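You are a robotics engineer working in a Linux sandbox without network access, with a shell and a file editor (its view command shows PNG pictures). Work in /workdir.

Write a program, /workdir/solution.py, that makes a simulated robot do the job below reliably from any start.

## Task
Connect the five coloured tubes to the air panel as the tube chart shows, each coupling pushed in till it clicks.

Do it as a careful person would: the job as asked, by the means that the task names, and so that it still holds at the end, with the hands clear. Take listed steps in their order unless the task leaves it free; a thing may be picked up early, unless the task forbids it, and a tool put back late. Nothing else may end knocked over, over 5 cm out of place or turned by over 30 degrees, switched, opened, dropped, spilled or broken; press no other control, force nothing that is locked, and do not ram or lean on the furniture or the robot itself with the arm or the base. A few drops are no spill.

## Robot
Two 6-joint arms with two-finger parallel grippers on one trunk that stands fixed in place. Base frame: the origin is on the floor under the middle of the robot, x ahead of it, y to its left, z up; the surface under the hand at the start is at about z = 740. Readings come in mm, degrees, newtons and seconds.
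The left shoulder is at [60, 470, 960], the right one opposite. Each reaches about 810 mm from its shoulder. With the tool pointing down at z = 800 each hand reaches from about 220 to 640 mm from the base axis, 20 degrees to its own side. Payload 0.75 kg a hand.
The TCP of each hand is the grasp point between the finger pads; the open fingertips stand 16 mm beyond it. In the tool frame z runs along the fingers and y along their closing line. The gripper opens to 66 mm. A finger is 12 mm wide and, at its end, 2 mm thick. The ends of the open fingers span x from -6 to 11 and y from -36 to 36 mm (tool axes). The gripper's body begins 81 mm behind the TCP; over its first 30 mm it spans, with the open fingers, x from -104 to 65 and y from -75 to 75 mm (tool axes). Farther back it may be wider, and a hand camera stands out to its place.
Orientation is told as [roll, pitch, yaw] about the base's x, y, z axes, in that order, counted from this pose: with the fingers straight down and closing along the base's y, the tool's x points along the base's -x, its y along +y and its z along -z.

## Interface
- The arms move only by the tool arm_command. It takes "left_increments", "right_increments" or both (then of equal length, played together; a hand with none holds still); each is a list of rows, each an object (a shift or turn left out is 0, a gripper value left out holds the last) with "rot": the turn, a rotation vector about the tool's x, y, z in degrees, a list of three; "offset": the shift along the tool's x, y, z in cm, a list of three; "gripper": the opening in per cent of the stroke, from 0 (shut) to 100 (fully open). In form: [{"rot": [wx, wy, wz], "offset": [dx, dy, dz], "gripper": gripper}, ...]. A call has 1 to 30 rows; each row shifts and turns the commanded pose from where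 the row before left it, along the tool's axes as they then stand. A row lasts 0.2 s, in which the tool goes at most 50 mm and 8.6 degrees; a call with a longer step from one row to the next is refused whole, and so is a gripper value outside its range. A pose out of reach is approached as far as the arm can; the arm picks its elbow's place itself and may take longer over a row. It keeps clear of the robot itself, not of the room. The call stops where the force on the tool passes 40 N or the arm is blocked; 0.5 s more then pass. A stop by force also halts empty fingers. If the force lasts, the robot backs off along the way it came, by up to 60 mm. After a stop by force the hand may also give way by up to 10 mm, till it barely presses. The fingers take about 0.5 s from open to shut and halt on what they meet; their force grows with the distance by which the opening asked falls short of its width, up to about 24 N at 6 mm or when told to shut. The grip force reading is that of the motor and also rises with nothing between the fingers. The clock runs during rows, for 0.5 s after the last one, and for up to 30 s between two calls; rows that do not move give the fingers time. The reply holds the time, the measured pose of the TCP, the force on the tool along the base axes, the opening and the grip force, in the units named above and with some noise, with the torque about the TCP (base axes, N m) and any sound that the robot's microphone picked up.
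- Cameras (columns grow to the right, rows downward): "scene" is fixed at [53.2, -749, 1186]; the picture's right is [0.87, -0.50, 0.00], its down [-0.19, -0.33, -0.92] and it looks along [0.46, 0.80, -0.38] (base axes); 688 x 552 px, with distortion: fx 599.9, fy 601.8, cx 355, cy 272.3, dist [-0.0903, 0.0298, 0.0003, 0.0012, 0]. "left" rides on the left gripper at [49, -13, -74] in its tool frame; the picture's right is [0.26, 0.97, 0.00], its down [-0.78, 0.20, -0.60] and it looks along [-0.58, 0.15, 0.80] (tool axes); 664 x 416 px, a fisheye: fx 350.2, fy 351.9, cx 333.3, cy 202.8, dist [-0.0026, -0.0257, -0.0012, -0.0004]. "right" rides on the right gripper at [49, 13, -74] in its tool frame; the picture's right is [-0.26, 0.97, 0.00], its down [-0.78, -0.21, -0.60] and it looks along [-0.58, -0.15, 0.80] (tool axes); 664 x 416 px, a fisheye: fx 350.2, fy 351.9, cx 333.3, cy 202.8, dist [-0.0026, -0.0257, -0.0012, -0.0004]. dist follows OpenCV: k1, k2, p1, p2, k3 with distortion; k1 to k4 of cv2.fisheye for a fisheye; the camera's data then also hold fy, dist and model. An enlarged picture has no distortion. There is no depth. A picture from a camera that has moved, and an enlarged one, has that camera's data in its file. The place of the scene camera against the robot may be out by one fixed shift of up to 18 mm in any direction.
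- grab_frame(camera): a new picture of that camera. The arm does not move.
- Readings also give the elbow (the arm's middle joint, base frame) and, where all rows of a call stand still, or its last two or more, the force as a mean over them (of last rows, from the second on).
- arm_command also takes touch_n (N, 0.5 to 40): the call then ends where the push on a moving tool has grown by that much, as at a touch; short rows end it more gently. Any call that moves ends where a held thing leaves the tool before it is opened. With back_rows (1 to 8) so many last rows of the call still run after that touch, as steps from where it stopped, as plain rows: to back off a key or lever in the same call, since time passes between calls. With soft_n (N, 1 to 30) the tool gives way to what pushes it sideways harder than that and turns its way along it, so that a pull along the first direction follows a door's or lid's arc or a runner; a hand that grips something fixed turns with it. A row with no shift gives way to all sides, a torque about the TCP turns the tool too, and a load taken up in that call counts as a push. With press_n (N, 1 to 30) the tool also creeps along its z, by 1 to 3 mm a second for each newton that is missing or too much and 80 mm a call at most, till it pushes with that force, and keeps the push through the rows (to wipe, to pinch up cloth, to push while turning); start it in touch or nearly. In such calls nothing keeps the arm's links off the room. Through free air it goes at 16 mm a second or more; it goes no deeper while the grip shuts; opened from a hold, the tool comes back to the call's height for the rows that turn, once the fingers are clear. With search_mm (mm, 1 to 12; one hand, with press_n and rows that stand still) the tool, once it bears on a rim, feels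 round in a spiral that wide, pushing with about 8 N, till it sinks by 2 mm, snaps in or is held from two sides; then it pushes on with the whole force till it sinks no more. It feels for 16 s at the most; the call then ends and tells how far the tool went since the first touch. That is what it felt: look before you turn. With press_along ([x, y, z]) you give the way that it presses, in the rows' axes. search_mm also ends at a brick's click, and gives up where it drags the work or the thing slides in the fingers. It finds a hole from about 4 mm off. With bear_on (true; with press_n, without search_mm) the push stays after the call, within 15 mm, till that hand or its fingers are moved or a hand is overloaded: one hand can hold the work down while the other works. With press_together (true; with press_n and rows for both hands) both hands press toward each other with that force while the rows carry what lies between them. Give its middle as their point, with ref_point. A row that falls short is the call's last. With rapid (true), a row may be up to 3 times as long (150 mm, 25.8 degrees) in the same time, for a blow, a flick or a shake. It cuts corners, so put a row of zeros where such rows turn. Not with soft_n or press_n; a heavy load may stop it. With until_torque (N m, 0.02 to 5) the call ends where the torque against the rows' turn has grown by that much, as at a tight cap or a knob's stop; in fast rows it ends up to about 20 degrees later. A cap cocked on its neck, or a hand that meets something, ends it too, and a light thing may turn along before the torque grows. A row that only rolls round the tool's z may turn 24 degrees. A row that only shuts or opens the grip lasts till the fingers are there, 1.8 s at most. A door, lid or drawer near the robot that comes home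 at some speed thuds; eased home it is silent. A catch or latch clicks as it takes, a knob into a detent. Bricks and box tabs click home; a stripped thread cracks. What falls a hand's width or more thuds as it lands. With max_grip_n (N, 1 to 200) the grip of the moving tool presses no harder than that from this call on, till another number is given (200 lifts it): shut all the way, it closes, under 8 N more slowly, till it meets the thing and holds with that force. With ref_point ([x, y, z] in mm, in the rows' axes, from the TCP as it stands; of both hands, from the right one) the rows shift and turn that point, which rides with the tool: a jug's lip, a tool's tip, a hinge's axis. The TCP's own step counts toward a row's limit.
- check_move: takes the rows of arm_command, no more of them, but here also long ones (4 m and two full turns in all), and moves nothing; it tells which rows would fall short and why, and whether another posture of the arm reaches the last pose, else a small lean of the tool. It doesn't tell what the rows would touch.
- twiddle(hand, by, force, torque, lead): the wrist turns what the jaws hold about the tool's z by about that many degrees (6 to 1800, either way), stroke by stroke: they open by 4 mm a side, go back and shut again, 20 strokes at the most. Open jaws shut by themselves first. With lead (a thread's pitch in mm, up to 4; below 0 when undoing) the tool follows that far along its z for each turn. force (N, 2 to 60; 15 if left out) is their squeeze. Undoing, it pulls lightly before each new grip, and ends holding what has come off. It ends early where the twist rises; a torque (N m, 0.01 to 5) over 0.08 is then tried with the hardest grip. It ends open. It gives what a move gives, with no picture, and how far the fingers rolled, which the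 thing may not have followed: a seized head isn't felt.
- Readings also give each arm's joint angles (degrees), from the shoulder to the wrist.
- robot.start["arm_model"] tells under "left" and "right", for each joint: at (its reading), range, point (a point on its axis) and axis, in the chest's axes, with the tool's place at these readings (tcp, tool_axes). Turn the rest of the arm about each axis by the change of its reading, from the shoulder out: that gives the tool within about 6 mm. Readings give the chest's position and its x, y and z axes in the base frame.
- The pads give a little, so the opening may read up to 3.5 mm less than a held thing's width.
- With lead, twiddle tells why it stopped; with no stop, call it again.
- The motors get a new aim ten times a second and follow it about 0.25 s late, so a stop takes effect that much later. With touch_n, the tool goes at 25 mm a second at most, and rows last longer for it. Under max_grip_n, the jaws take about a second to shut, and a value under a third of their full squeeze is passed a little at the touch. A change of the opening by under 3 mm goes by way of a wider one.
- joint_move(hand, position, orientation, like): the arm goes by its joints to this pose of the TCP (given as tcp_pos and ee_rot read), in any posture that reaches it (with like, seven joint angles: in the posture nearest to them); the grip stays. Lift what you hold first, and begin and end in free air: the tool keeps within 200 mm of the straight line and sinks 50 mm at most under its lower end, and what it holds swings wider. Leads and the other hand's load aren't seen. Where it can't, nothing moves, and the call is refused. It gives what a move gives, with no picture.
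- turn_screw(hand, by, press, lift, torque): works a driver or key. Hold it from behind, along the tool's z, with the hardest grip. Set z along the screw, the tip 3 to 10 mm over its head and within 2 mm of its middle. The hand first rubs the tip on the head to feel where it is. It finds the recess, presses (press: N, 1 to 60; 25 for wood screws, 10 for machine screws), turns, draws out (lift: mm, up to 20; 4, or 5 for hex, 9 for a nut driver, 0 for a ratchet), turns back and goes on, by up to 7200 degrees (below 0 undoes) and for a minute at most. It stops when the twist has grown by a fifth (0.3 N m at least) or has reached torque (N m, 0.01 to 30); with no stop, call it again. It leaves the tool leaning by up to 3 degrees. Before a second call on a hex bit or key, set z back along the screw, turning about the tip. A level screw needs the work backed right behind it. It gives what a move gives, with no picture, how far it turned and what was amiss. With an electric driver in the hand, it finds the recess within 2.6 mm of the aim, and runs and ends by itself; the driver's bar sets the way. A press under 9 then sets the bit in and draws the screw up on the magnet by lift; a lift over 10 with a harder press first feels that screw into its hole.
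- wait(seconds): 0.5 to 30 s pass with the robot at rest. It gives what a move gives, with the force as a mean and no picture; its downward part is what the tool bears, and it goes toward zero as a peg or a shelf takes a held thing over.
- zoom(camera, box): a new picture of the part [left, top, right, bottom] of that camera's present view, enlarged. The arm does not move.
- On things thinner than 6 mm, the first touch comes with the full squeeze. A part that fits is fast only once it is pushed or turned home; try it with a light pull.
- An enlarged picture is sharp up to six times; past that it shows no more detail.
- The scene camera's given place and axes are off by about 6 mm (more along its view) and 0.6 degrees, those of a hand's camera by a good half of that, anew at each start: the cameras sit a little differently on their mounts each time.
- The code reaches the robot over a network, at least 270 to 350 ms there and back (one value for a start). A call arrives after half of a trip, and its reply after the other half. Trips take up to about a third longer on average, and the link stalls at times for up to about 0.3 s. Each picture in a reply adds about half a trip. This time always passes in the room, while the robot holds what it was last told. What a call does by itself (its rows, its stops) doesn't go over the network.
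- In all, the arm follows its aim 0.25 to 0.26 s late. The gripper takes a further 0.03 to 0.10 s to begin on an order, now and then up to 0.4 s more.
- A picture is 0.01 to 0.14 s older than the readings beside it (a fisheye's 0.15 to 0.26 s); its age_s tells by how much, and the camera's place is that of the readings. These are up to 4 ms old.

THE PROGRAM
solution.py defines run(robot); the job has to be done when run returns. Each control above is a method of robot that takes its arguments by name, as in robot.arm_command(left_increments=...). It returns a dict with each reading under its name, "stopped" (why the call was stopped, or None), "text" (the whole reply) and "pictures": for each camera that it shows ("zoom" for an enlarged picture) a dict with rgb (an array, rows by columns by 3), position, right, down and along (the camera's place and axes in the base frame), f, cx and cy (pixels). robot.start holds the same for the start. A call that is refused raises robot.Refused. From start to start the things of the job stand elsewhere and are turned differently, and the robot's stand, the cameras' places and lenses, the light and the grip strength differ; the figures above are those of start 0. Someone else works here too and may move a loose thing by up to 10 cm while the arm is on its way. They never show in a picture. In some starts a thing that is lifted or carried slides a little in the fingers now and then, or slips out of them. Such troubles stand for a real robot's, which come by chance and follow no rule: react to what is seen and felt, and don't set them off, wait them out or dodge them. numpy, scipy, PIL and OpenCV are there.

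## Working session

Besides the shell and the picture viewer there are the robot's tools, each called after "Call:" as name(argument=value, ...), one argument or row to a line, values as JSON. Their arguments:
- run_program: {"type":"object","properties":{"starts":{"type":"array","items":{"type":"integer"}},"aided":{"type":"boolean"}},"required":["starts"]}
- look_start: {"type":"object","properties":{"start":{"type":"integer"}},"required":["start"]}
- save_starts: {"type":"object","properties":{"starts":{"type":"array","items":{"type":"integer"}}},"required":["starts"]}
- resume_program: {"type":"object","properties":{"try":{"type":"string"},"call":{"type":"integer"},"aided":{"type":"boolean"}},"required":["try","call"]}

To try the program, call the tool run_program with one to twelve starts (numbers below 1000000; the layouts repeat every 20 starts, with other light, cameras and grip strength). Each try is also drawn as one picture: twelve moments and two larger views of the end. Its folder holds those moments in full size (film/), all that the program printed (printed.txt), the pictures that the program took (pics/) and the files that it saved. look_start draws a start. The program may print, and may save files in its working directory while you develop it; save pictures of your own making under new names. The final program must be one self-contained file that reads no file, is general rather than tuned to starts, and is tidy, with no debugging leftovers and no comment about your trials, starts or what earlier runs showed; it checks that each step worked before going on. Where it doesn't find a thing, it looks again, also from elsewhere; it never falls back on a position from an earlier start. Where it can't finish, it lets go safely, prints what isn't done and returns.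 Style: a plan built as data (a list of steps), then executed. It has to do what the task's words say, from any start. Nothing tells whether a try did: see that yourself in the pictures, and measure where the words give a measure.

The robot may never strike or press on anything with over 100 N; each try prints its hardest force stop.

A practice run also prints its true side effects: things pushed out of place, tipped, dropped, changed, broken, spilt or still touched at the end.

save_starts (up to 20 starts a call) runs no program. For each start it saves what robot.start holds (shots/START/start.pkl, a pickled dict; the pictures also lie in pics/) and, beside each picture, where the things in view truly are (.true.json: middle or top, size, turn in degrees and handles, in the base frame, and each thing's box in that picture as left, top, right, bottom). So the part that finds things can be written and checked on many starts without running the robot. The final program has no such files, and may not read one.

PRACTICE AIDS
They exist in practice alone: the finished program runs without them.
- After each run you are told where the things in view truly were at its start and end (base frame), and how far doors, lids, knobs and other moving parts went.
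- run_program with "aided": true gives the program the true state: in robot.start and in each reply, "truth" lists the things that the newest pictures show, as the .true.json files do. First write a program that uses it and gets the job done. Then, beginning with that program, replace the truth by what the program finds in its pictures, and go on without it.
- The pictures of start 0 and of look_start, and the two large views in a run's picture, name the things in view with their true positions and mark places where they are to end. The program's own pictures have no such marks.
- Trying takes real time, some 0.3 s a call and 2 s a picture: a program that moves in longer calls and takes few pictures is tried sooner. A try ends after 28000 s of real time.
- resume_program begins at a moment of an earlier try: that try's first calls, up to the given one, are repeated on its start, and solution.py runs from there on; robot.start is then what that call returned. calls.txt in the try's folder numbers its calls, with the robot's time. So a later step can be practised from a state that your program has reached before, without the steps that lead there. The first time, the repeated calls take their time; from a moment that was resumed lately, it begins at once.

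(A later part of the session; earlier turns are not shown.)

View /workdir/runs/016_start21/film.png

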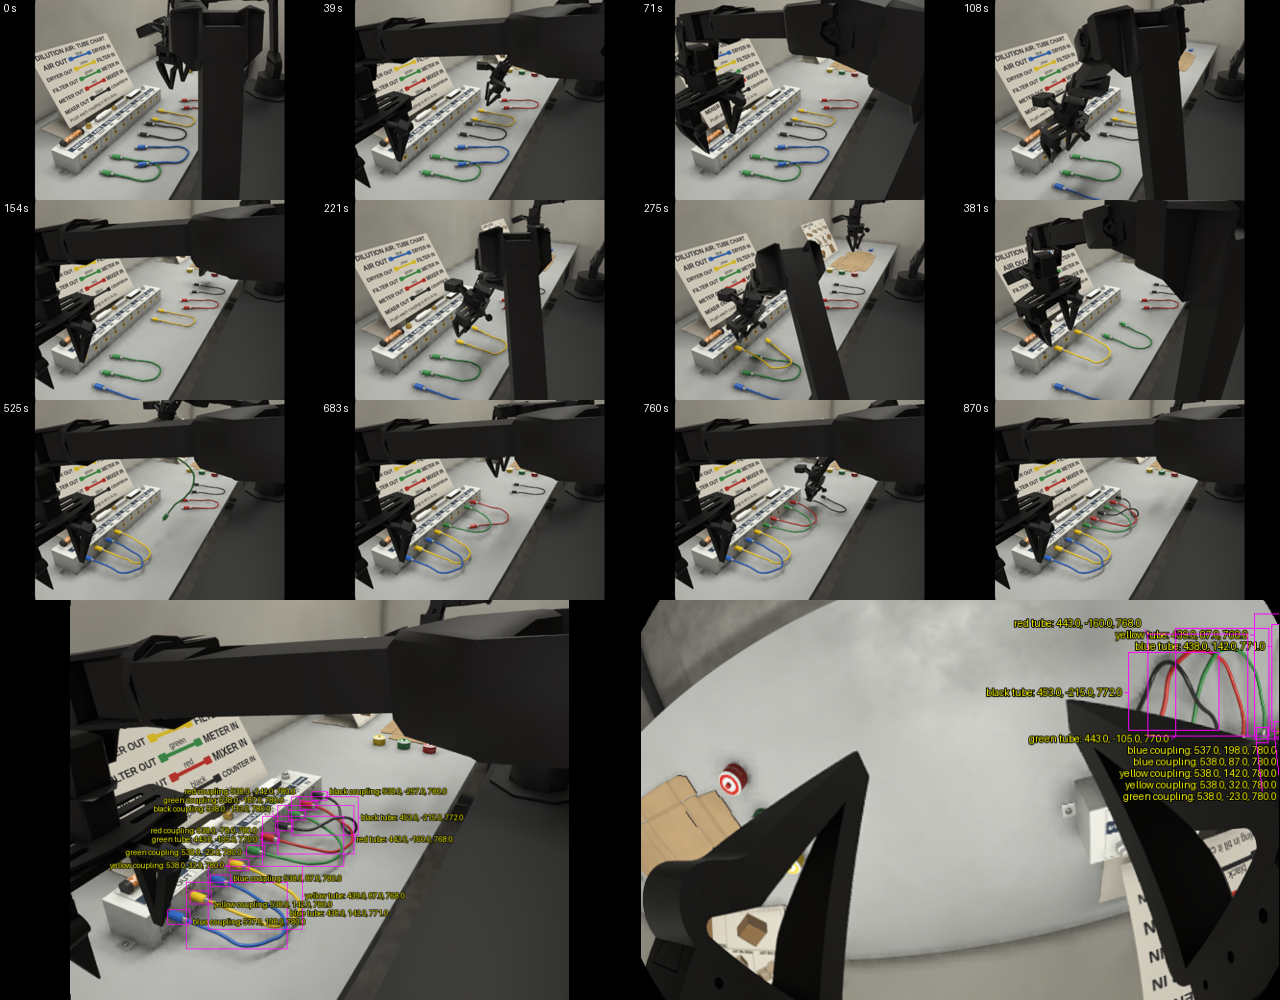

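```bash
cd /workdir; grep -n -B14 -A14 'thud' runs/016_start26/dbg.txt | cut -c1-220; sed -n '195,201p' runs/016_start26/calls.txt | cut -c1-200; grep -A3 -B3 'push False' runs/016_start28/dbg.txt | cut -c1-260
```

```text
107-[172]   down [-0.6  2.5 -2.8] [-3.6 -5.2  2.9]
108-[174]   width 14.60 squeeze 27.70
109-[185]     see black [ -91. -322.    6.] -4d s0.94 e7; [ -93. -386.    6.] 2d s0.91 e7
110-[185]     see red [-159. -217.    7.] 9d s0.94 e7; [-174. -138.    9.] 10d s0.73 e7
111-[185]     see yellow [-101. -163.   10.] -20d s0.96 e8; [-75. -86.   9.] -21d s0.94 e7; [-139. -145.    8.] 164d s0.54 e35; [-113.  -70.    8.] 165d s0.54 e34
112-[188]     see green [-79. 281.   6.] -14d s0.98 e11; [-60. 360.   6.] -14d s0.97 e12
113-[188]     plan 0 6.28 19
114-[188] PLAN yelL1> yelL3 redR8< redR5 greL4> greR7 blaR9> blaR6
115-[188] MOVE yellow left [-74.9 -86.4   8.7] -21 port 1 spot None mate -1
116-[190]     see yellow [-75. -84.  11.] -20d s0.96 e7; [-102. -156.   12.] -21d s0.95 e7
117-[192]   examined [-72.8 -85.7   8.1] err [ 8.1 -3.   0.9] 1 pitch 0 head -20 share 0.89 score 1.00
118-[192]   crowd 4.00 of 0 48 cost 0.71
119-[195]   down [ 1.5 -0.2 -0.4] [-4.   5.2  2.1]
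120-[196]   width 14.60 squeeze 28.20
121:[199]    TEXT ['heard: thud']
122-[203]   held [ 0.6  1.6 11.9] moved [0.5 1.6 0.4] 1.20 err [ 9.6 -2.5  1.4] 1 pitch 0 head -1 share 0.71
123-[203]   port [-0.1  0.4  0.8] (39, 33, 0) cost 0.07
124-[220]    TEXT ['heard: snap']
125-[220]   push True 0.2/-0(2.5,-0.4) 1.6/1(0.1,0.3) 1.7/0(-0.3,0.4) 2.1/1(-0.6,-0.1) 3.2/1(0.2,-0.3) 4.8/5(0.4,-0.3) 5.9/3(0.4,-0.3) 7.7/5(0.5,-0.7) 8.0/8(0.4,-0.6) 8.4/9(0.1,-0.5) 9.0/10(0.0,-0.6) 9.4/12(0.0,-0.6) 12.
126-[222]   pull -0.02 -2.48
127-[228]     see yellow [-52. 105.   8.] -19d s0.98 e11; [-31. 204.   8.] 170d s0.54 e35; [-91. 116.   8.] 160d s0.54 e30
128-[228] MOVE yellow left [-51.7 105.1   7.8] -19 port 3 spot None mate 0
129-[230]     see yellow [-54. 107.  12.] -19d s0.96 e9
130-[232]   examined [-52.6 105.5   9.5] err [ 9.3 -2.9  0.3] 18 pitch -9 head -18 share 0.91 score 1.00
131-[232]   crowd 48.00 of 13 194 cost 1.15
132-[235]   down [-0.5 -0.9 -0.2] [-3.   2.2  0.7]
133-[236]   width 14.40 squeeze 27.90
134-[242]   held [2.  1.6 9.4] moved [-0.3  1.6  0.2] 0.55 err [ 8.1 -2.9  0.9] 2 pitch 0 head -1 share 0.81
135-[242]   port [-0.2  0.4  0.3] (45, 36, 0) cost 0.00
195 333.6 s arm_command
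196 334.9 s arm_command
197 336.6 s arm_command
198 339.4 s arm_command
199 342.2 s arm_command
200 343.8 s arm_command
201 347.3 s arm_command
[139]   width 14.50 squeeze 31.00
[145]   held [ 1.   1.2 12.4] moved [-0.2  1.2 -1. ] 2.63 err [-8.3  1.8 -0.2] 3 pitch 2 head 1 share 0.84
[145]   port [-0.4  0.1 -0.5] (36, 30, 0) cost 0.00
[153]   push False 0.2/2(-0.9,0.6) 0.4/4(-1.5,-0.4) 0.4/5(-1.5,-0.6) 0.5/5(-1.4,-0.6) 0.5/8(-1.3,-0.7)
[157]   held [ 1.2  1.2 12.1] moved [ 0.2 -0.  -0.3] 0.52 err [-8.1  1.7  0.3] 0 pitch 0 head 0 share 0.83
[157]   port [-0.7  0.3 -0.1] (44, 37, 0) cost 0.00
[173]    TEXT ['heard: snap']
```

Call:
run_program(
  starts=[24,27,29,30,31,32,33,34,36,37,38,39],
  aided=true,
)

```text
start 24: the program ran to its end; ended at 708 s after 477 calls; force stops 0; side effects: none; picture: runs/017_start24/film.png
truly, at the start (base frame, mm): blue tube middle [367.0, 115.0, 744.0]; blue coupling middle [467.0, 158.0, 748.0], turned -88.0 degrees; blue coupling middle [470.0, 78.0, 748.0], turned -88.0 degrees; yellow tube middle [357.0, -91.0, 744.0]; yellow coupling middle [466.0, -79.0, 748.0], turned -105.0 degrees; yellow coupling middle [444.0, -156.0, 748.0], turned -106.0 degrees; green tube middle [290.0, 272.0, 744.0]; green coupling middle [376.0, 338.0, 748.0], turned -74.0 degrees; green coupling middle [398.0, 262.0, 748.0], turned -74.0 degrees; red tube middle [366.0, -299.0, 744.0]; red coupling middle [447.0, -226.0, 748.0], turned -70.0 degrees; red coupling middle [475.0, -301.0, 748.0], turned -70.0 degrees; black tube middle [384.0, 0.0, 744.0]; black coupling middle [485.0, 40.0, 748.0], turned -90.0 degrees; black coupling middle [485.0, -40.0, 748.0], turned -90.0 degrees
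truly, at the end (base frame, mm): blue tube middle [439.0, 193.0, 768.0]; blue coupling middle [538.0, 247.0, 780.0], turned -90.0 degrees; blue coupling middle [538.0, 137.0, 780.0], turned -90.0 degrees; yellow tube middle [438.0, 136.0, 770.0]; yellow coupling middle [538.0, 192.0, 780.0], turned -89.0 degrees; yellow coupling middle [538.0, 82.0, 780.0], turned -89.0 degrees; green tube middle [442.0, -56.0, 769.0]; green coupling middle [537.0, 27.0, 780.0], turned -89.0 degrees; green coupling middle [538.0, -137.0, 780.0], turned -91.0 degrees; red tube middle [443.0, -110.0, 768.0]; red coupling middle [538.0, -28.0, 780.0], turned -89.0 degrees; red coupling middle [538.0, -192.0, 780.0], turned -90.0 degrees; black tube middle [454.0, -166.0, 772.0]; black coupling middle [538.0, -247.0, 780.0], turned -92.0 degrees; black coupling middle [538.0, -83.0, 780.0], turned -88.0 degrees; red cassette middle [400.0, -750.0, 756.0], turned -110.0 degrees
blue tube: clicked into DRYER IN
blue tube: clicked into AIR OUT
yellow tube: clicked into DRYER OUT
yellow tube: clicked into FILTER IN
green tube: clicked into FILTER OUT
green tube: clicked into METER IN
red tube: clicked into METER OUT
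red tube: clicked into MIXER IN
black tube: clicked into COUNTER IN
black tube: clicked into MIXER OUT
All five tubes are connected.

start 27: the program ran to its end; ended at 850 s after 520 calls; force stops 0; side effects: none; picture: runs/017_start27/film.png
truly, at the start (base frame, mm): blue tube middle [376.0, 72.0, 744.0]; blue coupling middle [475.0, 117.0, 748.0], turned -87.0 degrees; blue coupling middle [480.0, 38.0, 748.0], turned -87.0 degrees; yellow tube middle [372.0, -263.0, 744.0]; yellow coupling middle [470.0, -216.0, 748.0], turned -86.0 degrees; yellow coupling middle [476.0, -296.0, 748.0], turned -86.0 degrees; green tube middle [402.0, 225.0, 744.0]; green coupling middle [507.0, 252.0, 748.0], turned -98.0 degrees; green coupling middle [497.0, 173.0, 748.0], turned -98.0 degrees; red tube middle [262.0, -283.0, 744.0]; red coupling middle [366.0, -248.0, 748.0], turned -93.0 degrees; red coupling middle [361.0, -332.0, 748.0], turned -95.0 degrees; black tube middle [388.0, -93.0, 744.0]; black coupling middle [480.0, -35.0, 748.0], turned -80.0 degrees; black coupling middle [495.0, -114.0, 748.0], turned -80.0 degrees
truly, at the end (base frame, mm): blue tube middle [439.0, 92.0, 768.0]; blue coupling middle [538.0, 147.0, 780.0], turned -89.0 degrees; blue coupling middle [538.0, 38.0, 780.0], turned -91.0 degrees; yellow tube middle [438.0, 37.0, 770.0]; yellow coupling middle [538.0, 92.0, 780.0], turned -90.0 degrees; yellow coupling middle [537.0, -18.0, 780.0], turned -90.0 degrees; green tube middle [442.0, -155.0, 770.0]; green coupling middle [538.0, -73.0, 780.0], turned -89.0 degrees; green coupling middle [538.0, -237.0, 780.0], turned -91.0 degrees; red tube middle [443.0, -209.0, 767.0]; red coupling middle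 [538.0, -128.0, 780.0], turned -90.0 degrees; red coupling middle [537.0, -292.0, 780.0], turned -91.0 degrees; black tube middle [452.0, -266.0, 772.0]; black coupling middle [538.0, -347.0, 780.0], turned -92.0 degrees; black coupling middle [538.0, -183.0, 780.0], turned -88.0 degrees
blue tube: clicked into DRYER IN
blue tube: clicked into AIR OUT
yellow tube: clicked into DRYER OUT
yellow tube: clicked into FILTER IN
green tube: clicked into METER IN
green tube: clicked into FILTER OUT
red tube: clicked into METER OUT
red tube: clicked into MIXER IN
black tube: clicked into COUNTER IN
black tube: clicked into MIXER OUT
All five tubes are connected.

start 29: the program ran to its end; ended at 872 s after 567 calls; force stops 0; side effects: none; picture: runs/017_start29/film.png
truly, at the start (base frame, mm): blue tube middle [372.0, 97.0, 744.0]; blue coupling middle [479.0, 119.0, 748.0], turned -99.0 degrees; blue coupling middle [466.0, 40.0, 748.0], turned -99.0 degrees; yellow tube middle [355.0, -250.0, 744.0]; yellow coupling middle [460.0, -218.0, 748.0], turned -94.0 degrees; yellow coupling middle [454.0, -298.0, 748.0], turned -94.0 degrees; green tube middle [445.0, 296.0, 744.0]; green coupling middle [553.0, 280.0, 748.0], turned -120.0 degrees; green coupling middle [513.0, 211.0, 748.0], turned -120.0 degrees; red tube middle [369.0, -488.0, 744.0]; red coupling middle [438.0, -404.0, 748.0], turned -61.0 degrees; red coupling middle [477.0, -474.0, 748.0], turned -61.0 degrees; black tube middle [398.0, -133.0, 744.0]; black coupling middle [502.0, -101.0, 748.0], turned -95.0 degrees; black coupling middle [495.0, -181.0, 748.0], turned -95.0 degrees
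truly, at the end (base frame, mm): blue tube middle [439.0, 93.0, 767.0]; blue coupling middle [538.0, 148.0, 780.0], turned -90.0 degrees; blue coupling middle [538.0, 37.0, 780.0], turned -90.0 degrees; yellow tube middle [438.0, 38.0, 771.0]; yellow coupling middle [538.0, 92.0, 780.0], turned -90.0 degrees; yellow coupling middle [537.0, -17.0, 780.0], turned -91.0 degrees; green tube middle [444.0, -155.0, 764.0]; green coupling middle [538.0, -73.0, 780.0], turned -89.0 degrees; green coupling middle [537.0, -237.0, 780.0], turned -91.0 degrees; red tube middle [453.0, -215.0, 780.0]; red coupling middle [538.0, -292.0, 780.0], turned -92.0 degrees; red coupling middle [538.0, -128.0, 780.0], turned -88.0 degrees; black tube middle [443.0, -263.0, 767.0]; black coupling middle [538.0, -183.0, 780.0], turned -89.0 degrees; black coupling middle [537.0, -347.0, 780.0], turned -91.0 degrees
blue tube: clicked into DRYER IN
blue tube: clicked into AIR OUT
yellow tube: clicked into DRYER OUT
yellow tube: the coupling is not where it seemed to be
yellow tube: the coupling is not where it seemed to be
yellow tube: clicked into FILTER IN
green tube: clicked into METER IN
green tube: clicked into FILTER OUT
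black tube: clicked into MIXER OUT
black tube: clicked into COUNTER IN
red tube: clicked into METER OUT
red tube: clicked into MIXER IN
All five tubes are connected.

start 30: the program ran to its end; ended at 77 s after 31 calls; force stops 0; side effects: none; picture: runs/017_start30/film.png
truly, at the start (base frame, mm): blue tube middle [348.0, 34.0, 744.0]; blue coupling middle [437.0, 97.0, 748.0], turned -76.0 degrees; blue coupling middle [456.0, 19.0, 748.0], turned -76.0 degrees; yellow tube middle [324.0, -164.0, 747.0]; yellow coupling middle [418.0, -108.0, 749.0], turned -80.0 degrees; yellow coupling middle [431.0, -193.0, 748.0], turned -84.0 degrees; green tube middle [409.0, 232.0, 744.0]; green coupling middle [517.0, 219.0, 748.0], turned -118.0 degrees; green coupling middle [479.0, 149.0, 748.0], turned -118.0 degrees; red tube middle [370.0, -359.0, 744.0]; red coupling middle [474.0, -392.0, 748.0], turned -129.0 degrees; red coupling middle [423.0, -454.0, 748.0], turned -129.0 degrees; black tube middle [381.0, -97.0, 744.0]; black coupling middle [480.0, -45.0, 748.0], turned -83.0 degrees; black coupling middle [484.0, -126.0, 748.0], turned -82.0 degrees
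truly, at the end (base frame, mm): blue tube middle [348.0, 34.0, 744.0]; blue coupling middle [437.0, 97.0, 748.0], turned -76.0 degrees; blue coupling middle [456.0, 19.0, 748.0], turned -76.0 degrees; yellow tube middle [324.0, -164.0, 747.0]; yellow coupling middle [418.0, -108.0, 749.0], turned -80.0 degrees; yellow coupling middle [431.0, -193.0, 748.0], turned -84.0 degrees; green tube middle [409.0, 232.0, 744.0]; green coupling middle [517.0, 219.0, 748.0], turned -118.0 degrees; green coupling middle [479.0, 149.0, 748.0], turned -118.0 degrees; red tube middle [370.0, -359.0, 744.0]; red coupling middle [474.0, -392.0, 748.0], turned -129.0 degrees; red coupling middle [423.0, -454.0, 748.0], turned -129.0 degrees; black tube middle [381.0, -97.0, 744.0]; black coupling middle [480.0, -45.0, 748.0], turned -83.0 degrees; black coupling middle [484.0, -126.0, 748.0], turned -82.0 degrees; tube chart middle [803.0, -85.0, 903.0], turned -81.0 degrees
Giving up: the panel was not found
Not done: blue tube to DRYER IN, blue tube to AIR OUT, yellow tube to DRYER OUT, yellow tube to FILTER IN, green tube to FILTER OUT, green tube to METER IN, red tube to MIXER IN, red tube to METER OUT, black tube to MIXER OUT, black tube to COUNTER IN

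start 31: the program ran to its end; ended at 4668 s after 3267 calls; force stops 1, the hardest at 51 N; side effects: none; picture: runs/017_start31/film.png
truly, at the start (base frame, mm): blue tube middle [438.0, 266.0, 751.0]; blue coupling middle [523.0, 191.0, 749.0], turned -153.0 degrees; blue coupling middle [429.0, 154.0, 749.0], turned -162.0 degrees; yellow tube middle [397.0, -12.0, 744.0]; yellow coupling middle [505.0, -1.0, 748.0], turned -106.0 degrees; yellow coupling middle [483.0, -78.0, 748.0], turned -106.0 degrees; green tube middle [397.0, 276.0, 744.0]; green coupling middle [456.0, 364.0, 748.0], turned -57.0 degrees; green coupling middle [504.0, 303.0, 748.0], turned -56.0 degrees; red tube middle [333.0, -167.0, 744.0]; red coupling middle [442.0, -159.0, 748.0], turned -108.0 degrees; red coupling middle [417.0, -235.0, 748.0], turned -108.0 degrees; black tube middle [347.0, 59.0, 746.0]; black coupling middle [456.0, 46.0, 748.0], turned -117.0 degrees; black coupling middle [418.0, -21.0, 749.0], turned -116.0 degrees
truly, at the end (base frame, mm): blue tube middle [438.0, 84.0, 768.0]; blue coupling middle [538.0, 138.0, 780.0], turned -90.0 degrees; blue coupling middle [538.0, 28.0, 780.0], turned -91.0 degrees; yellow tube middle [438.0, 27.0, 769.0]; yellow coupling middle [538.0, 82.0, 780.0], turned -89.0 degrees; yellow coupling middle [538.0, -27.0, 780.0], turned -90.0 degrees; green tube middle [443.0, -167.0, 770.0]; green coupling middle [538.0, -83.0, 780.0], turned -90.0 degrees; green coupling middle [538.0, -247.0, 779.0], turned -90.0 degrees; red tube middle [418.0, -168.0, 755.0]; red coupling middle [538.0, -138.0, 780.0], turned -89.0 degrees; red coupling middle [484.0, -261.0, 748.0], turned -120.0 degrees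; black tube middle [427.0, -245.0, 755.0]; black coupling middle [538.0, -193.0, 780.0], turned -88.0 degrees; black coupling middle [503.0, -347.0, 748.0], turned -122.0 degrees; red cassette middle [400.0, -750.0, 756.0], turned -110.0 degrees
truly, parts that move: sample box inner wall turns from 90 (shut) to 0 (open) degrees: 0 at the start, 0 to 0 on the way, 0 at the end
red tube: the coupling is not where it seemed to be
red tube: the coupling is not where it seemed to be
red tube: clicked into MIXER IN
red tube: the coupling would not go into METER OUT
red tube: the coupling would not go into METER OUT
red tube: the coupling is not where it seemed to be
red tube: the coupling would not go into METER OUT
red tube: the coupling is not where it seemed to be
red tube: the coupling is not where it seemed to be
red tube: the coupling would not go into METER OUT
red tube: the coupling would not go into METER OUT
red tube: the coupling would not go into METER OUT
red tube: the coupling would not go into METER OUT
black tube: the coupling would not go into COUNTER IN
yellow tube: the coupling is not where it seemed to be
black tube: the coupling would not go into COUNTER IN
black tube: another tube is in the fingers' way
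black tube: the coupling would not go into COUNTER IN
black tube: the coupling would not go into COUNTER IN
black tube: the coupling would not go into COUNTER IN
black tube: the coupling is not where it seemed to be
black tube: clicked into MIXER OUT
black tube: the coupling would not go into COUNTER IN
black tube: the coupling would not go into COUNTER IN
black tube: the coupling would not go into COUNTER IN
black tube: the coupling would not go into COUNTER IN
black tube: the coupling would not go into COUNTER IN
black tube: the coupling would not go into COUNTER IN
yellow tube: clicked into DRYER OUT
yellow tube: clicked into FILTER IN
blue tube: the left arm stopped: stopped in row 3 (left hand): the force on the tool passed its limit at 51 N (the readings are from after the stop); the commanded pose is now the measured one
blue tube: clicked into DRYER IN
blue tube: clicked into AIR OUT
green tube: another tube is in the fingers' way
green tube: clicked into FILTER OUT
green tube: the coupling is not where it seemed to be
green tube: the coupling is not where it seemed to be
green tube: another tube is in the fingers' way
green tube: another tube is in the fingers' way
green tube: another tube is in the fingers' way
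green tube: another tube is in the fingers' way
green tube: clicked into METER IN
Not done: red tube to METER OUT, black tube to COUNTER IN

start 32: the program ran to its end; ended at 1023 s after 660 calls; force stops 1, the hardest at 40 N; side effects: none; picture: runs/017_start32/film.png
truly, at the start (base frame, mm): blue tube middle [392.0, 104.0, 744.0]; blue coupling middle [476.0, 174.0, 748.0], turned -72.0 degrees; blue coupling middle [501.0, 98.0, 748.0], turned -72.0 degrees; yellow tube middle [381.0, -158.0, 744.0]; yellow coupling middle [478.0, -108.0, 748.0], turned -84.0 degrees; yellow coupling middle [486.0, -187.0, 748.0], turned -84.0 degrees; green tube middle [435.0, 303.0, 744.0]; green coupling middle [498.0, 392.0, 748.0], turned -57.0 degrees; green coupling middle [542.0, 325.0, 748.0], turned -57.0 degrees; red tube middle [421.0, -383.0, 744.0]; red coupling middle [511.0, -321.0, 748.0], turned -77.0 degrees; red coupling middle [529.0, -399.0, 748.0], turned -77.0 degrees; black tube middle [355.0, -2.0, 744.0]; black coupling middle [455.0, 39.0, 748.0], turned -89.0 degrees; black coupling middle [456.0, -40.0, 748.0], turned -89.0 degrees
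truly, at the end (base frame, mm): blue tube middle [438.0, 193.0, 769.0]; blue coupling middle [538.0, 248.0, 780.0], turned -90.0 degrees; blue coupling middle [538.0, 138.0, 780.0], turned -90.0 degrees; yellow tube middle [438.0, 139.0, 771.0]; yellow coupling middle [538.0, 193.0, 780.0], turned -90.0 degrees; green tube middle [443.0, -55.0, 766.0]; green coupling middle [538.0, 27.0, 780.0], turned -89.0 degrees; green coupling middle [538.0, -137.0, 780.0], turned -91.0 degrees; red tube middle [455.0, -115.0, 780.0]; black tube middle [443.0, -162.0, 768.0]; red cassette middle [400.0, -750.0, 756.0], turned -110.0 degrees; green cassette middle [485.0, -750.0, 756.0], turned -85.0 degrees
truly, parts that move: sample box inner wall turns from 90 (shut) to 0 (open) degrees: 0 at the start, 0 to 0 on the way, 0 at the end
blue tube: clicked into DRYER IN
blue tube: clicked into AIR OUT
yellow tube: clicked into DRYER OUT
yellow tube: clicked into FILTER IN
green tube: clicked into METER IN
green tube: clicked into FILTER OUT
black tube: another tube is in the fingers' way
black tube: another tube is in the fingers' way
black tube: another tube is in the fingers' way
black tube: the right arm stopped: stopped in row 1 (right hand): the force on the tool passed its limit at 40 N (the readings are from after the stop); the commanded pose is now the measured one
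black tube: another tube is in the fingers' way
black tube: clicked into MIXER OUT
black tube: clicked into COUNTER IN
red tube: clicked into METER OUT
red tube: clicked into MIXER IN
All five tubes are connected.

start 33: the program ran to its end; ended at 822 s after 513 calls; force stops 0; side effects: none; picture: runs/017_start33/film.png
truly, at the start (base frame, mm): blue tube middle [262.0, 2.0, 744.0]; blue coupling middle [365.0, 39.0, 748.0], turned -92.0 degrees; blue coupling middle [363.0, -41.0, 748.0], turned -91.0 degrees; yellow tube middle [313.0, -220.0, 744.0]; yellow coupling middle [402.0, -157.0, 748.0], turned -76.0 degrees; yellow coupling middle [421.0, -234.0, 748.0], turned -76.0 degrees; green tube middle [308.0, 279.0, 744.0]; green coupling middle [414.0, 300.0, 748.0], turned -100.0 degrees; green coupling middle [400.0, 222.0, 748.0], turned -100.0 degrees; red tube middle [284.0, -404.0, 744.0]; red coupling middle [372.0, -340.0, 748.0], turned -75.0 degrees; red coupling middle [392.0, -417.0, 748.0], turned -75.0 degrees; black tube middle [345.0, 3.0, 749.0]; black coupling middle [448.0, 24.0, 748.0], turned -102.0 degrees; black coupling middle [433.0, -55.0, 748.0], turned -101.0 degrees
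truly, at the end (base frame, mm): blue tube middle [389.0, 143.0, 768.0]; blue coupling middle [488.0, 197.0, 780.0], turned -90.0 degrees; blue coupling middle [488.0, 88.0, 780.0], turned -90.0 degrees; yellow tube middle [388.0, 87.0, 770.0]; yellow coupling middle [487.0, 142.0, 780.0], turned -89.0 degrees; yellow coupling middle [488.0, 32.0, 780.0], turned -90.0 degrees; green tube middle [392.0, -105.0, 770.0]; green coupling middle [488.0, -23.0, 780.0], turned -89.0 degrees; green coupling middle [487.0, -187.0, 780.0], turned -91.0 degrees; red tube middle [393.0, -160.0, 768.0]; red coupling middle [487.0, -78.0, 780.0], turned -90.0 degrees; red coupling middle [488.0, -242.0, 780.0], turned -91.0 degrees; black tube middle [405.0, -214.0, 774.0]; black coupling middle [488.0, -133.0, 780.0], turned -89.0 degrees; red cassette middle [350.0, -800.0, 756.0], turned -110.0 degrees
blue tube: clicked into DRYER IN
blue tube: clicked into AIR OUT
yellow tube: clicked into DRYER OUT
yellow tube: clicked into FILTER IN
green tube: clicked into METER IN
green tube: clicked into FILTER OUT
red tube: clicked into METER OUT
red tube: clicked into MIXER IN
black tube: clicked into COUNTER IN
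black tube: clicked into MIXER OUT
All five tubes are connected.

start 34: the program ran to its end; ended at 4297 s after 3089 calls; force stops 0; side effects: none; picture: runs/017_start34/film.png
truly, at the start (base frame, mm): blue tube middle [277.0, 40.0, 747.0]; blue coupling middle [381.0, 83.0, 748.0], turned -90.0 degrees; blue coupling middle [374.0, -19.0, 749.0], turned -100.0 degrees; yellow tube middle [385.0, -135.0, 744.0]; yellow coupling middle [478.0, -77.0, 748.0], turned -80.0 degrees; yellow coupling middle [492.0, -156.0, 748.0], turned -80.0 degrees; green tube middle [400.0, 308.0, 744.0]; green coupling middle [503.0, 344.0, 748.0], turned -92.0 degrees; green coupling middle [500.0, 265.0, 748.0], turned -92.0 degrees; red tube middle [433.0, -377.0, 744.0]; red coupling middle [514.0, -304.0, 748.0], turned -70.0 degrees; red coupling middle [542.0, -379.0, 748.0], turned -70.0 degrees; black tube middle [339.0, 4.0, 744.0]; black coupling middle [440.0, 44.0, 748.0], turned -91.0 degrees; black coupling middle [439.0, -37.0, 748.0], turned -89.0 degrees
truly, at the end (base frame, mm): blue tube middle [439.0, 83.0, 767.0]; blue coupling middle [538.0, 137.0, 780.0], turned -90.0 degrees; blue coupling middle [538.0, 28.0, 780.0], turned -90.0 degrees; yellow tube middle [439.0, 28.0, 768.0]; yellow coupling middle [538.0, 82.0, 780.0], turned -90.0 degrees; yellow coupling middle [538.0, -27.0, 780.0], turned -90.0 degrees; green tube middle [443.0, -166.0, 764.0]; green coupling middle [538.0, -83.0, 780.0], turned -88.0 degrees; green coupling middle [538.0, -247.0, 780.0], turned -92.0 degrees; red tube middle [382.0, -234.0, 744.0]; red coupling middle [486.0, -169.0, 748.0], turned -78.0 degrees; red coupling middle [475.0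, -307.0, 748.0], turned -104.0 degrees; black tube middle [423.0, -217.0, 755.0]; black coupling middle [538.0, -193.0, 780.0], turned -89.0 degrees; black coupling middle [485.0, -191.0, 748.0], turned -50.0 degrees; red cassette middle [400.0, -750.0, 756.0], turned -110.0 degrees
blue tube: clicked into DRYER IN
blue tube: clicked into AIR OUT
yellow tube: clicked into DRYER OUT
yellow tube: clicked into FILTER IN
green tube: clicked into METER IN
green tube: clicked into FILTER OUT
red tube: the coupling would not go into METER OUT
red tube: the coupling would not go into METER OUT
red tube: the coupling would not go into METER OUT
red tube: the coupling would not go into METER OUT
red tube: the coupling would not go into METER OUT
red tube: the coupling would not go into METER OUT
red tube: the coupling would not go into METER OUT
red tube: the coupling would not go into METER OUT
red tube: the coupling would not go into METER OUT
red tube: the coupling would not go into METER OUT
red tube: the coupling would not go into METER OUT
red tube: the coupling would not go into METER OUT
red tube: the coupling would not go into METER OUT
red tube: the coupling would not go into METER OUT
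black tube: clicked into MIXER OUT
black tube: another tube is in the fingers' way
black tube: the coupling would not go into COUNTER IN
black tube: the coupling would not go into COUNTER IN
black tube: the coupling would not go into COUNTER IN
black tube: the fingers did not close on the right thing
black tube: another tube is in the fingers' way
black tube: the coupling is not where it seemed to be
black tube: the coupling is not where it seemed to be
Not done: red tube to MIXER IN, red tube to METER OUT, black tube to COUNTER IN

start 36: the program ran to its end; ended at 841 s after 535 calls; force stops 0; side effects: none; picture: runs/017_start36/film.png
truly, at the start (base frame, mm): blue tube middle [293.0, 91.0, 744.0]; blue coupling middle [393.0, 135.0, 748.0], turned -88.0 degrees; blue coupling middle [396.0, 55.0, 748.0], turned -87.0 degrees; yellow tube middle [296.0, -216.0, 749.0]; yellow coupling middle [393.0, -205.0, 750.0], turned 113.0 degrees; yellow coupling middle [390.0, -230.0, 749.0], turned 65.0 degrees; green tube middle [371.0, 291.0, 744.0]; green coupling middle [480.0, 290.0, 748.0], turned -112.0 degrees; green coupling middle [450.0, 216.0, 748.0], turned -112.0 degrees; red tube middle [348.0, -291.0, 744.0]; red coupling middle [455.0, -275.0, 748.0], turned -103.0 degrees; red coupling middle [437.0, -352.0, 748.0], turned -103.0 degrees; black tube middle [315.0, -94.0, 744.0]; black coupling middle [398.0, -28.0, 748.0], turned -73.0 degrees; black coupling middle [421.0, -89.0, 748.0], turned -66.0 degrees; tube chart middle [736.0, 34.0, 903.0], turned -89.0 degrees
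truly, at the end (base frame, mm): blue tube middle [388.0, 142.0, 769.0]; blue coupling middle [488.0, 197.0, 780.0], turned -90.0 degrees; blue coupling middle [488.0, 87.0, 780.0], turned -90.0 degrees; yellow tube middle [387.0, 87.0, 776.0]; yellow coupling middle [487.0, 32.0, 780.0], turned 91.0 degrees; yellow coupling middle [488.0, 142.0, 780.0], turned 91.0 degrees; green tube middle [392.0, -105.0, 770.0]; green coupling middle [487.0, -23.0, 780.0], turned -89.0 degrees; green coupling middle [487.0, -187.0, 780.0], turned -91.0 degrees; red tube middle [393.0, -159.0, 768.0]; red coupling middle [488.0, -77.0, 780.0], turned -90.0 degrees; red coupling middle [488.0, -242.0, 780.0], turned -91.0 degrees; black tube middle [404.0, -216.0, 772.0]; black coupling middle [488.0, -297.0, 780.0], turned -91.0 degrees; black coupling middle [488.0, -133.0, 780.0], turned -89.0 degrees; red cassette middle [350.0, -800.0, 756.0], turned -110.0 degrees
blue tube: clicked into AIR OUT
blue tube: clicked into DRYER IN
yellow tube: clicked into FILTER IN
yellow tube: clicked into DRYER OUT
green tube: clicked into METER IN
green tube: clicked into FILTER OUT
red tube: clicked into METER OUT
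red tube: clicked into MIXER IN
black tube: clicked into COUNTER IN
black tube: clicked into MIXER OUT
All five tubes are connected.

start 37: the program ran to its end; ended at 84 s after 35 calls; force stops 0; side effects: none; picture: runs/017_start37/film.png
truly, at the start (base frame, mm): blue tube middle [383.0, 42.0, 744.0]; blue coupling middle [482.0, 88.0, 748.0], turned -86.0 degrees; blue coupling middle [487.0, 9.0, 748.0], turned -86.0 degrees; yellow tube middle [340.0, -243.0, 744.0]; yellow coupling middle [441.0, -203.0, 748.0], turned -90.0 degrees; yellow coupling middle [441.0, -283.0, 748.0], turned -90.0 degrees; green tube middle [338.0, 174.0, 744.0]; green coupling middle [435.0, 224.0, 748.0], turned -84.0 degrees; green coupling middle [443.0, 144.0, 748.0], turned -84.0 degrees; red tube middle [298.0, -406.0, 744.0]; red coupling middle [381.0, -335.0, 748.0], turned -71.0 degrees; red coupling middle [406.0, -411.0, 748.0], turned -71.0 degrees; black tube middle [352.0, -82.0, 744.0]; black coupling middle [460.0, -72.0, 748.0], turned -106.0 degrees; black coupling middle [438.0, -148.0, 748.0], turned -106.0 degrees; tube chart middle [790.0, -237.0, 903.0], turned -97.0 degrees
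truly, at the end (base frame, mm): blue tube middle [383.0, 42.0, 744.0]; blue coupling middle [482.0, 88.0, 748.0], turned -86.0 degrees; blue coupling middle [487.0, 9.0, 748.0], turned -86.0 degrees; yellow tube middle [340.0, -243.0, 744.0]; yellow coupling middle [441.0, -203.0, 748.0], turned -90.0 degrees; yellow coupling middle [441.0, -283.0, 748.0], turned -90.0 degrees; green tube middle [338.0, 174.0, 744.0]; green coupling middle [435.0, 224.0, 748.0], turned -84.0 degrees; green coupling middle [443.0, 144.0, 748.0], turned -84.0 degrees; red tube middle [298.0, -406.0, 744.0]; red coupling middle [381.0, -335.0, 748.0], turned -71.0 degrees; red coupling middle [406.0, -411.0, 748.0], turned -71.0 degrees; black tube middle [352.0, -82.0, 744.0]; black coupling middle [460.0, -72.0, 748.0], turned -106.0 degrees; black coupling middle [438.0, -148.0, 748.0], turned -106.0 degrees; tube chart middle [790.0, -237.0, 903.0], turned -97.0 degrees
Giving up: the panel was not found
Not done: blue tube to DRYER IN, blue tube to AIR OUT, yellow tube to DRYER OUT, yellow tube to FILTER IN, green tube to FILTER OUT, green tube to METER IN, red tube to MIXER IN, red tube to METER OUT, black tube to MIXER OUT, black tube to COUNTER IN

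start 38: the program ran to its end; ended at 818 s after 516 calls; force stops 0; side effects: none; picture: runs/017_start38/film.png
truly, at the start (base frame, mm): blue tube middle [366.0, 13.0, 744.0]; blue coupling middle [459.0, 70.0, 748.0], turned -80.0 degrees; blue coupling middle [472.0, -9.0, 748.0], turned -80.0 degrees; yellow tube middle [331.0, -352.0, 745.0]; yellow coupling middle [390.0, -262.0, 748.0], turned -55.0 degrees; yellow coupling middle [437.0, -325.0, 748.0], turned -54.0 degrees; green tube middle [431.0, 191.0, 744.0]; green coupling middle [521.0, 251.0, 748.0], turned -78.0 degrees; green coupling middle [538.0, 173.0, 748.0], turned -78.0 degrees; red tube middle [322.0, -513.0, 744.0]; red coupling middle [394.0, -430.0, 748.0], turned -62.0 degrees; red coupling middle [431.0, -501.0, 748.0], turned -62.0 degrees; black tube middle [391.0, -243.0, 744.0]; black coupling middle [471.0, -170.0, 748.0], turned -69.0 degrees; black coupling middle [499.0, -245.0, 748.0], turned -69.0 degrees
truly, at the end (base frame, mm): blue tube middle [439.0, 43.0, 767.0]; blue coupling middle [538.0, 97.0, 780.0], turned -90.0 degrees; blue coupling middle [538.0, -12.0, 780.0], turned -90.0 degrees; yellow tube middle [438.0, -13.0, 771.0]; yellow coupling middle [538.0, 43.0, 780.0], turned -90.0 degrees; yellow coupling middle [538.0, -67.0, 780.0], turned -90.0 degrees; green tube middle [443.0, -207.0, 767.0]; green coupling middle [538.0, -123.0, 780.0], turned -89.0 degrees; green coupling middle [538.0, -287.0, 780.0], turned -91.0 degrees; red tube middle [455.0, -255.0, 780.0]; red coupling middle [538.0, -342.0, 780.0], turned -92.0 degrees; black tube middle [444.0, -315.0, 765.0]; black coupling middle [538.0, -233.0, 780.0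], turned -89.0 degrees; black coupling middle [538.0, -397.0, 780.0], turned -91.0 degrees
black tube: clicked into MIXER OUT
black tube: clicked into COUNTER IN
green tube: clicked into METER IN
green tube: clicked into FILTER OUT
red tube: clicked into MIXER IN
red tube: clicked into METER OUT
blue tube: clicked into DRYER IN
blue tube: clicked into AIR OUT
yellow tube: clicked into FILTER IN
yellow tube: clicked into DRYER OUT
All five tubes are connected.

start 39: the program ran to its end; ended at 826 s after 530 calls; force stops 0; side effects: none; picture: runs/017_start39/film.png
truly, at the start (base frame, mm): blue tube middle [299.0, 187.0, 744.0]; blue coupling middle [403.0, 221.0, 748.0], turned -93.0 degrees; blue coupling middle [398.0, 141.0, 748.0], turned -93.0 degrees; yellow tube middle [295.0, -173.0, 744.0]; yellow coupling middle [366.0, -105.0, 748.0], turned -67.0 degrees; yellow coupling middle [381.0, -121.0, 748.0], turned -39.0 degrees; green tube middle [346.0, 338.0, 744.0]; green coupling middle [439.0, 394.0, 748.0], turned -81.0 degrees; green coupling middle [452.0, 315.0, 748.0], turned -81.0 degrees; red tube middle [338.0, -280.0, 744.0]; red coupling middle [443.0, -266.0, 748.0], turned -105.0 degrees; red coupling middle [431.0, -338.0, 748.0], turned -101.0 degrees; black tube middle [333.0, -21.0, 744.0]; black coupling middle [425.0, 37.0, 748.0], turned -80.0 degrees; black coupling middle [439.0, -42.0, 748.0], turned -80.0 degrees; tube chart middle [731.0, -78.0, 903.0], turned -89.0 degrees
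truly, at the end (base frame, mm): blue tube middle [388.0, 192.0, 768.0]; blue coupling middle [488.0, 247.0, 780.0], turned -89.0 degrees; blue coupling middle [488.0, 138.0, 780.0], turned -90.0 degrees; yellow tube middle [388.0, 138.0, 771.0]; yellow coupling middle [488.0, 193.0, 780.0], turned -90.0 degrees; yellow coupling middle [488.0, 82.0, 780.0], turned -89.0 degrees; green tube middle [393.0, -55.0, 769.0]; green coupling middle [488.0, 27.0, 780.0], turned -89.0 degrees; green coupling middle [488.0, -137.0, 780.0], turned -91.0 degrees; red tube middle [392.0, -110.0, 770.0]; red coupling middle [488.0, -28.0, 780.0], turned -89.0 degrees; red coupling middle [488.0, -192.0, 780.0], turned -91.0 degrees; black tube middle [404.0, -166.0, 772.0]; black coupling middle [488.0, -247.0, 780.0], turned -92.0 degrees; black coupling middle [488.0, -83.0, 780.0], turned -88.0 degrees; red cassette middle [350.0, -750.0, 756.0], turned -110.0 degrees
blue tube: clicked into AIR OUT
blue tube: clicked into DRYER IN
yellow tube: clicked into DRYER OUT
yellow tube: clicked into FILTER IN
red tube: clicked into MIXER IN
red tube: clicked into METER OUT
green tube: clicked into FILTER OUT
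green tube: clicked into METER IN
black tube: clicked into COUNTER IN
black tube: clicked into MIXER OUT
All five tubes are connected.
```

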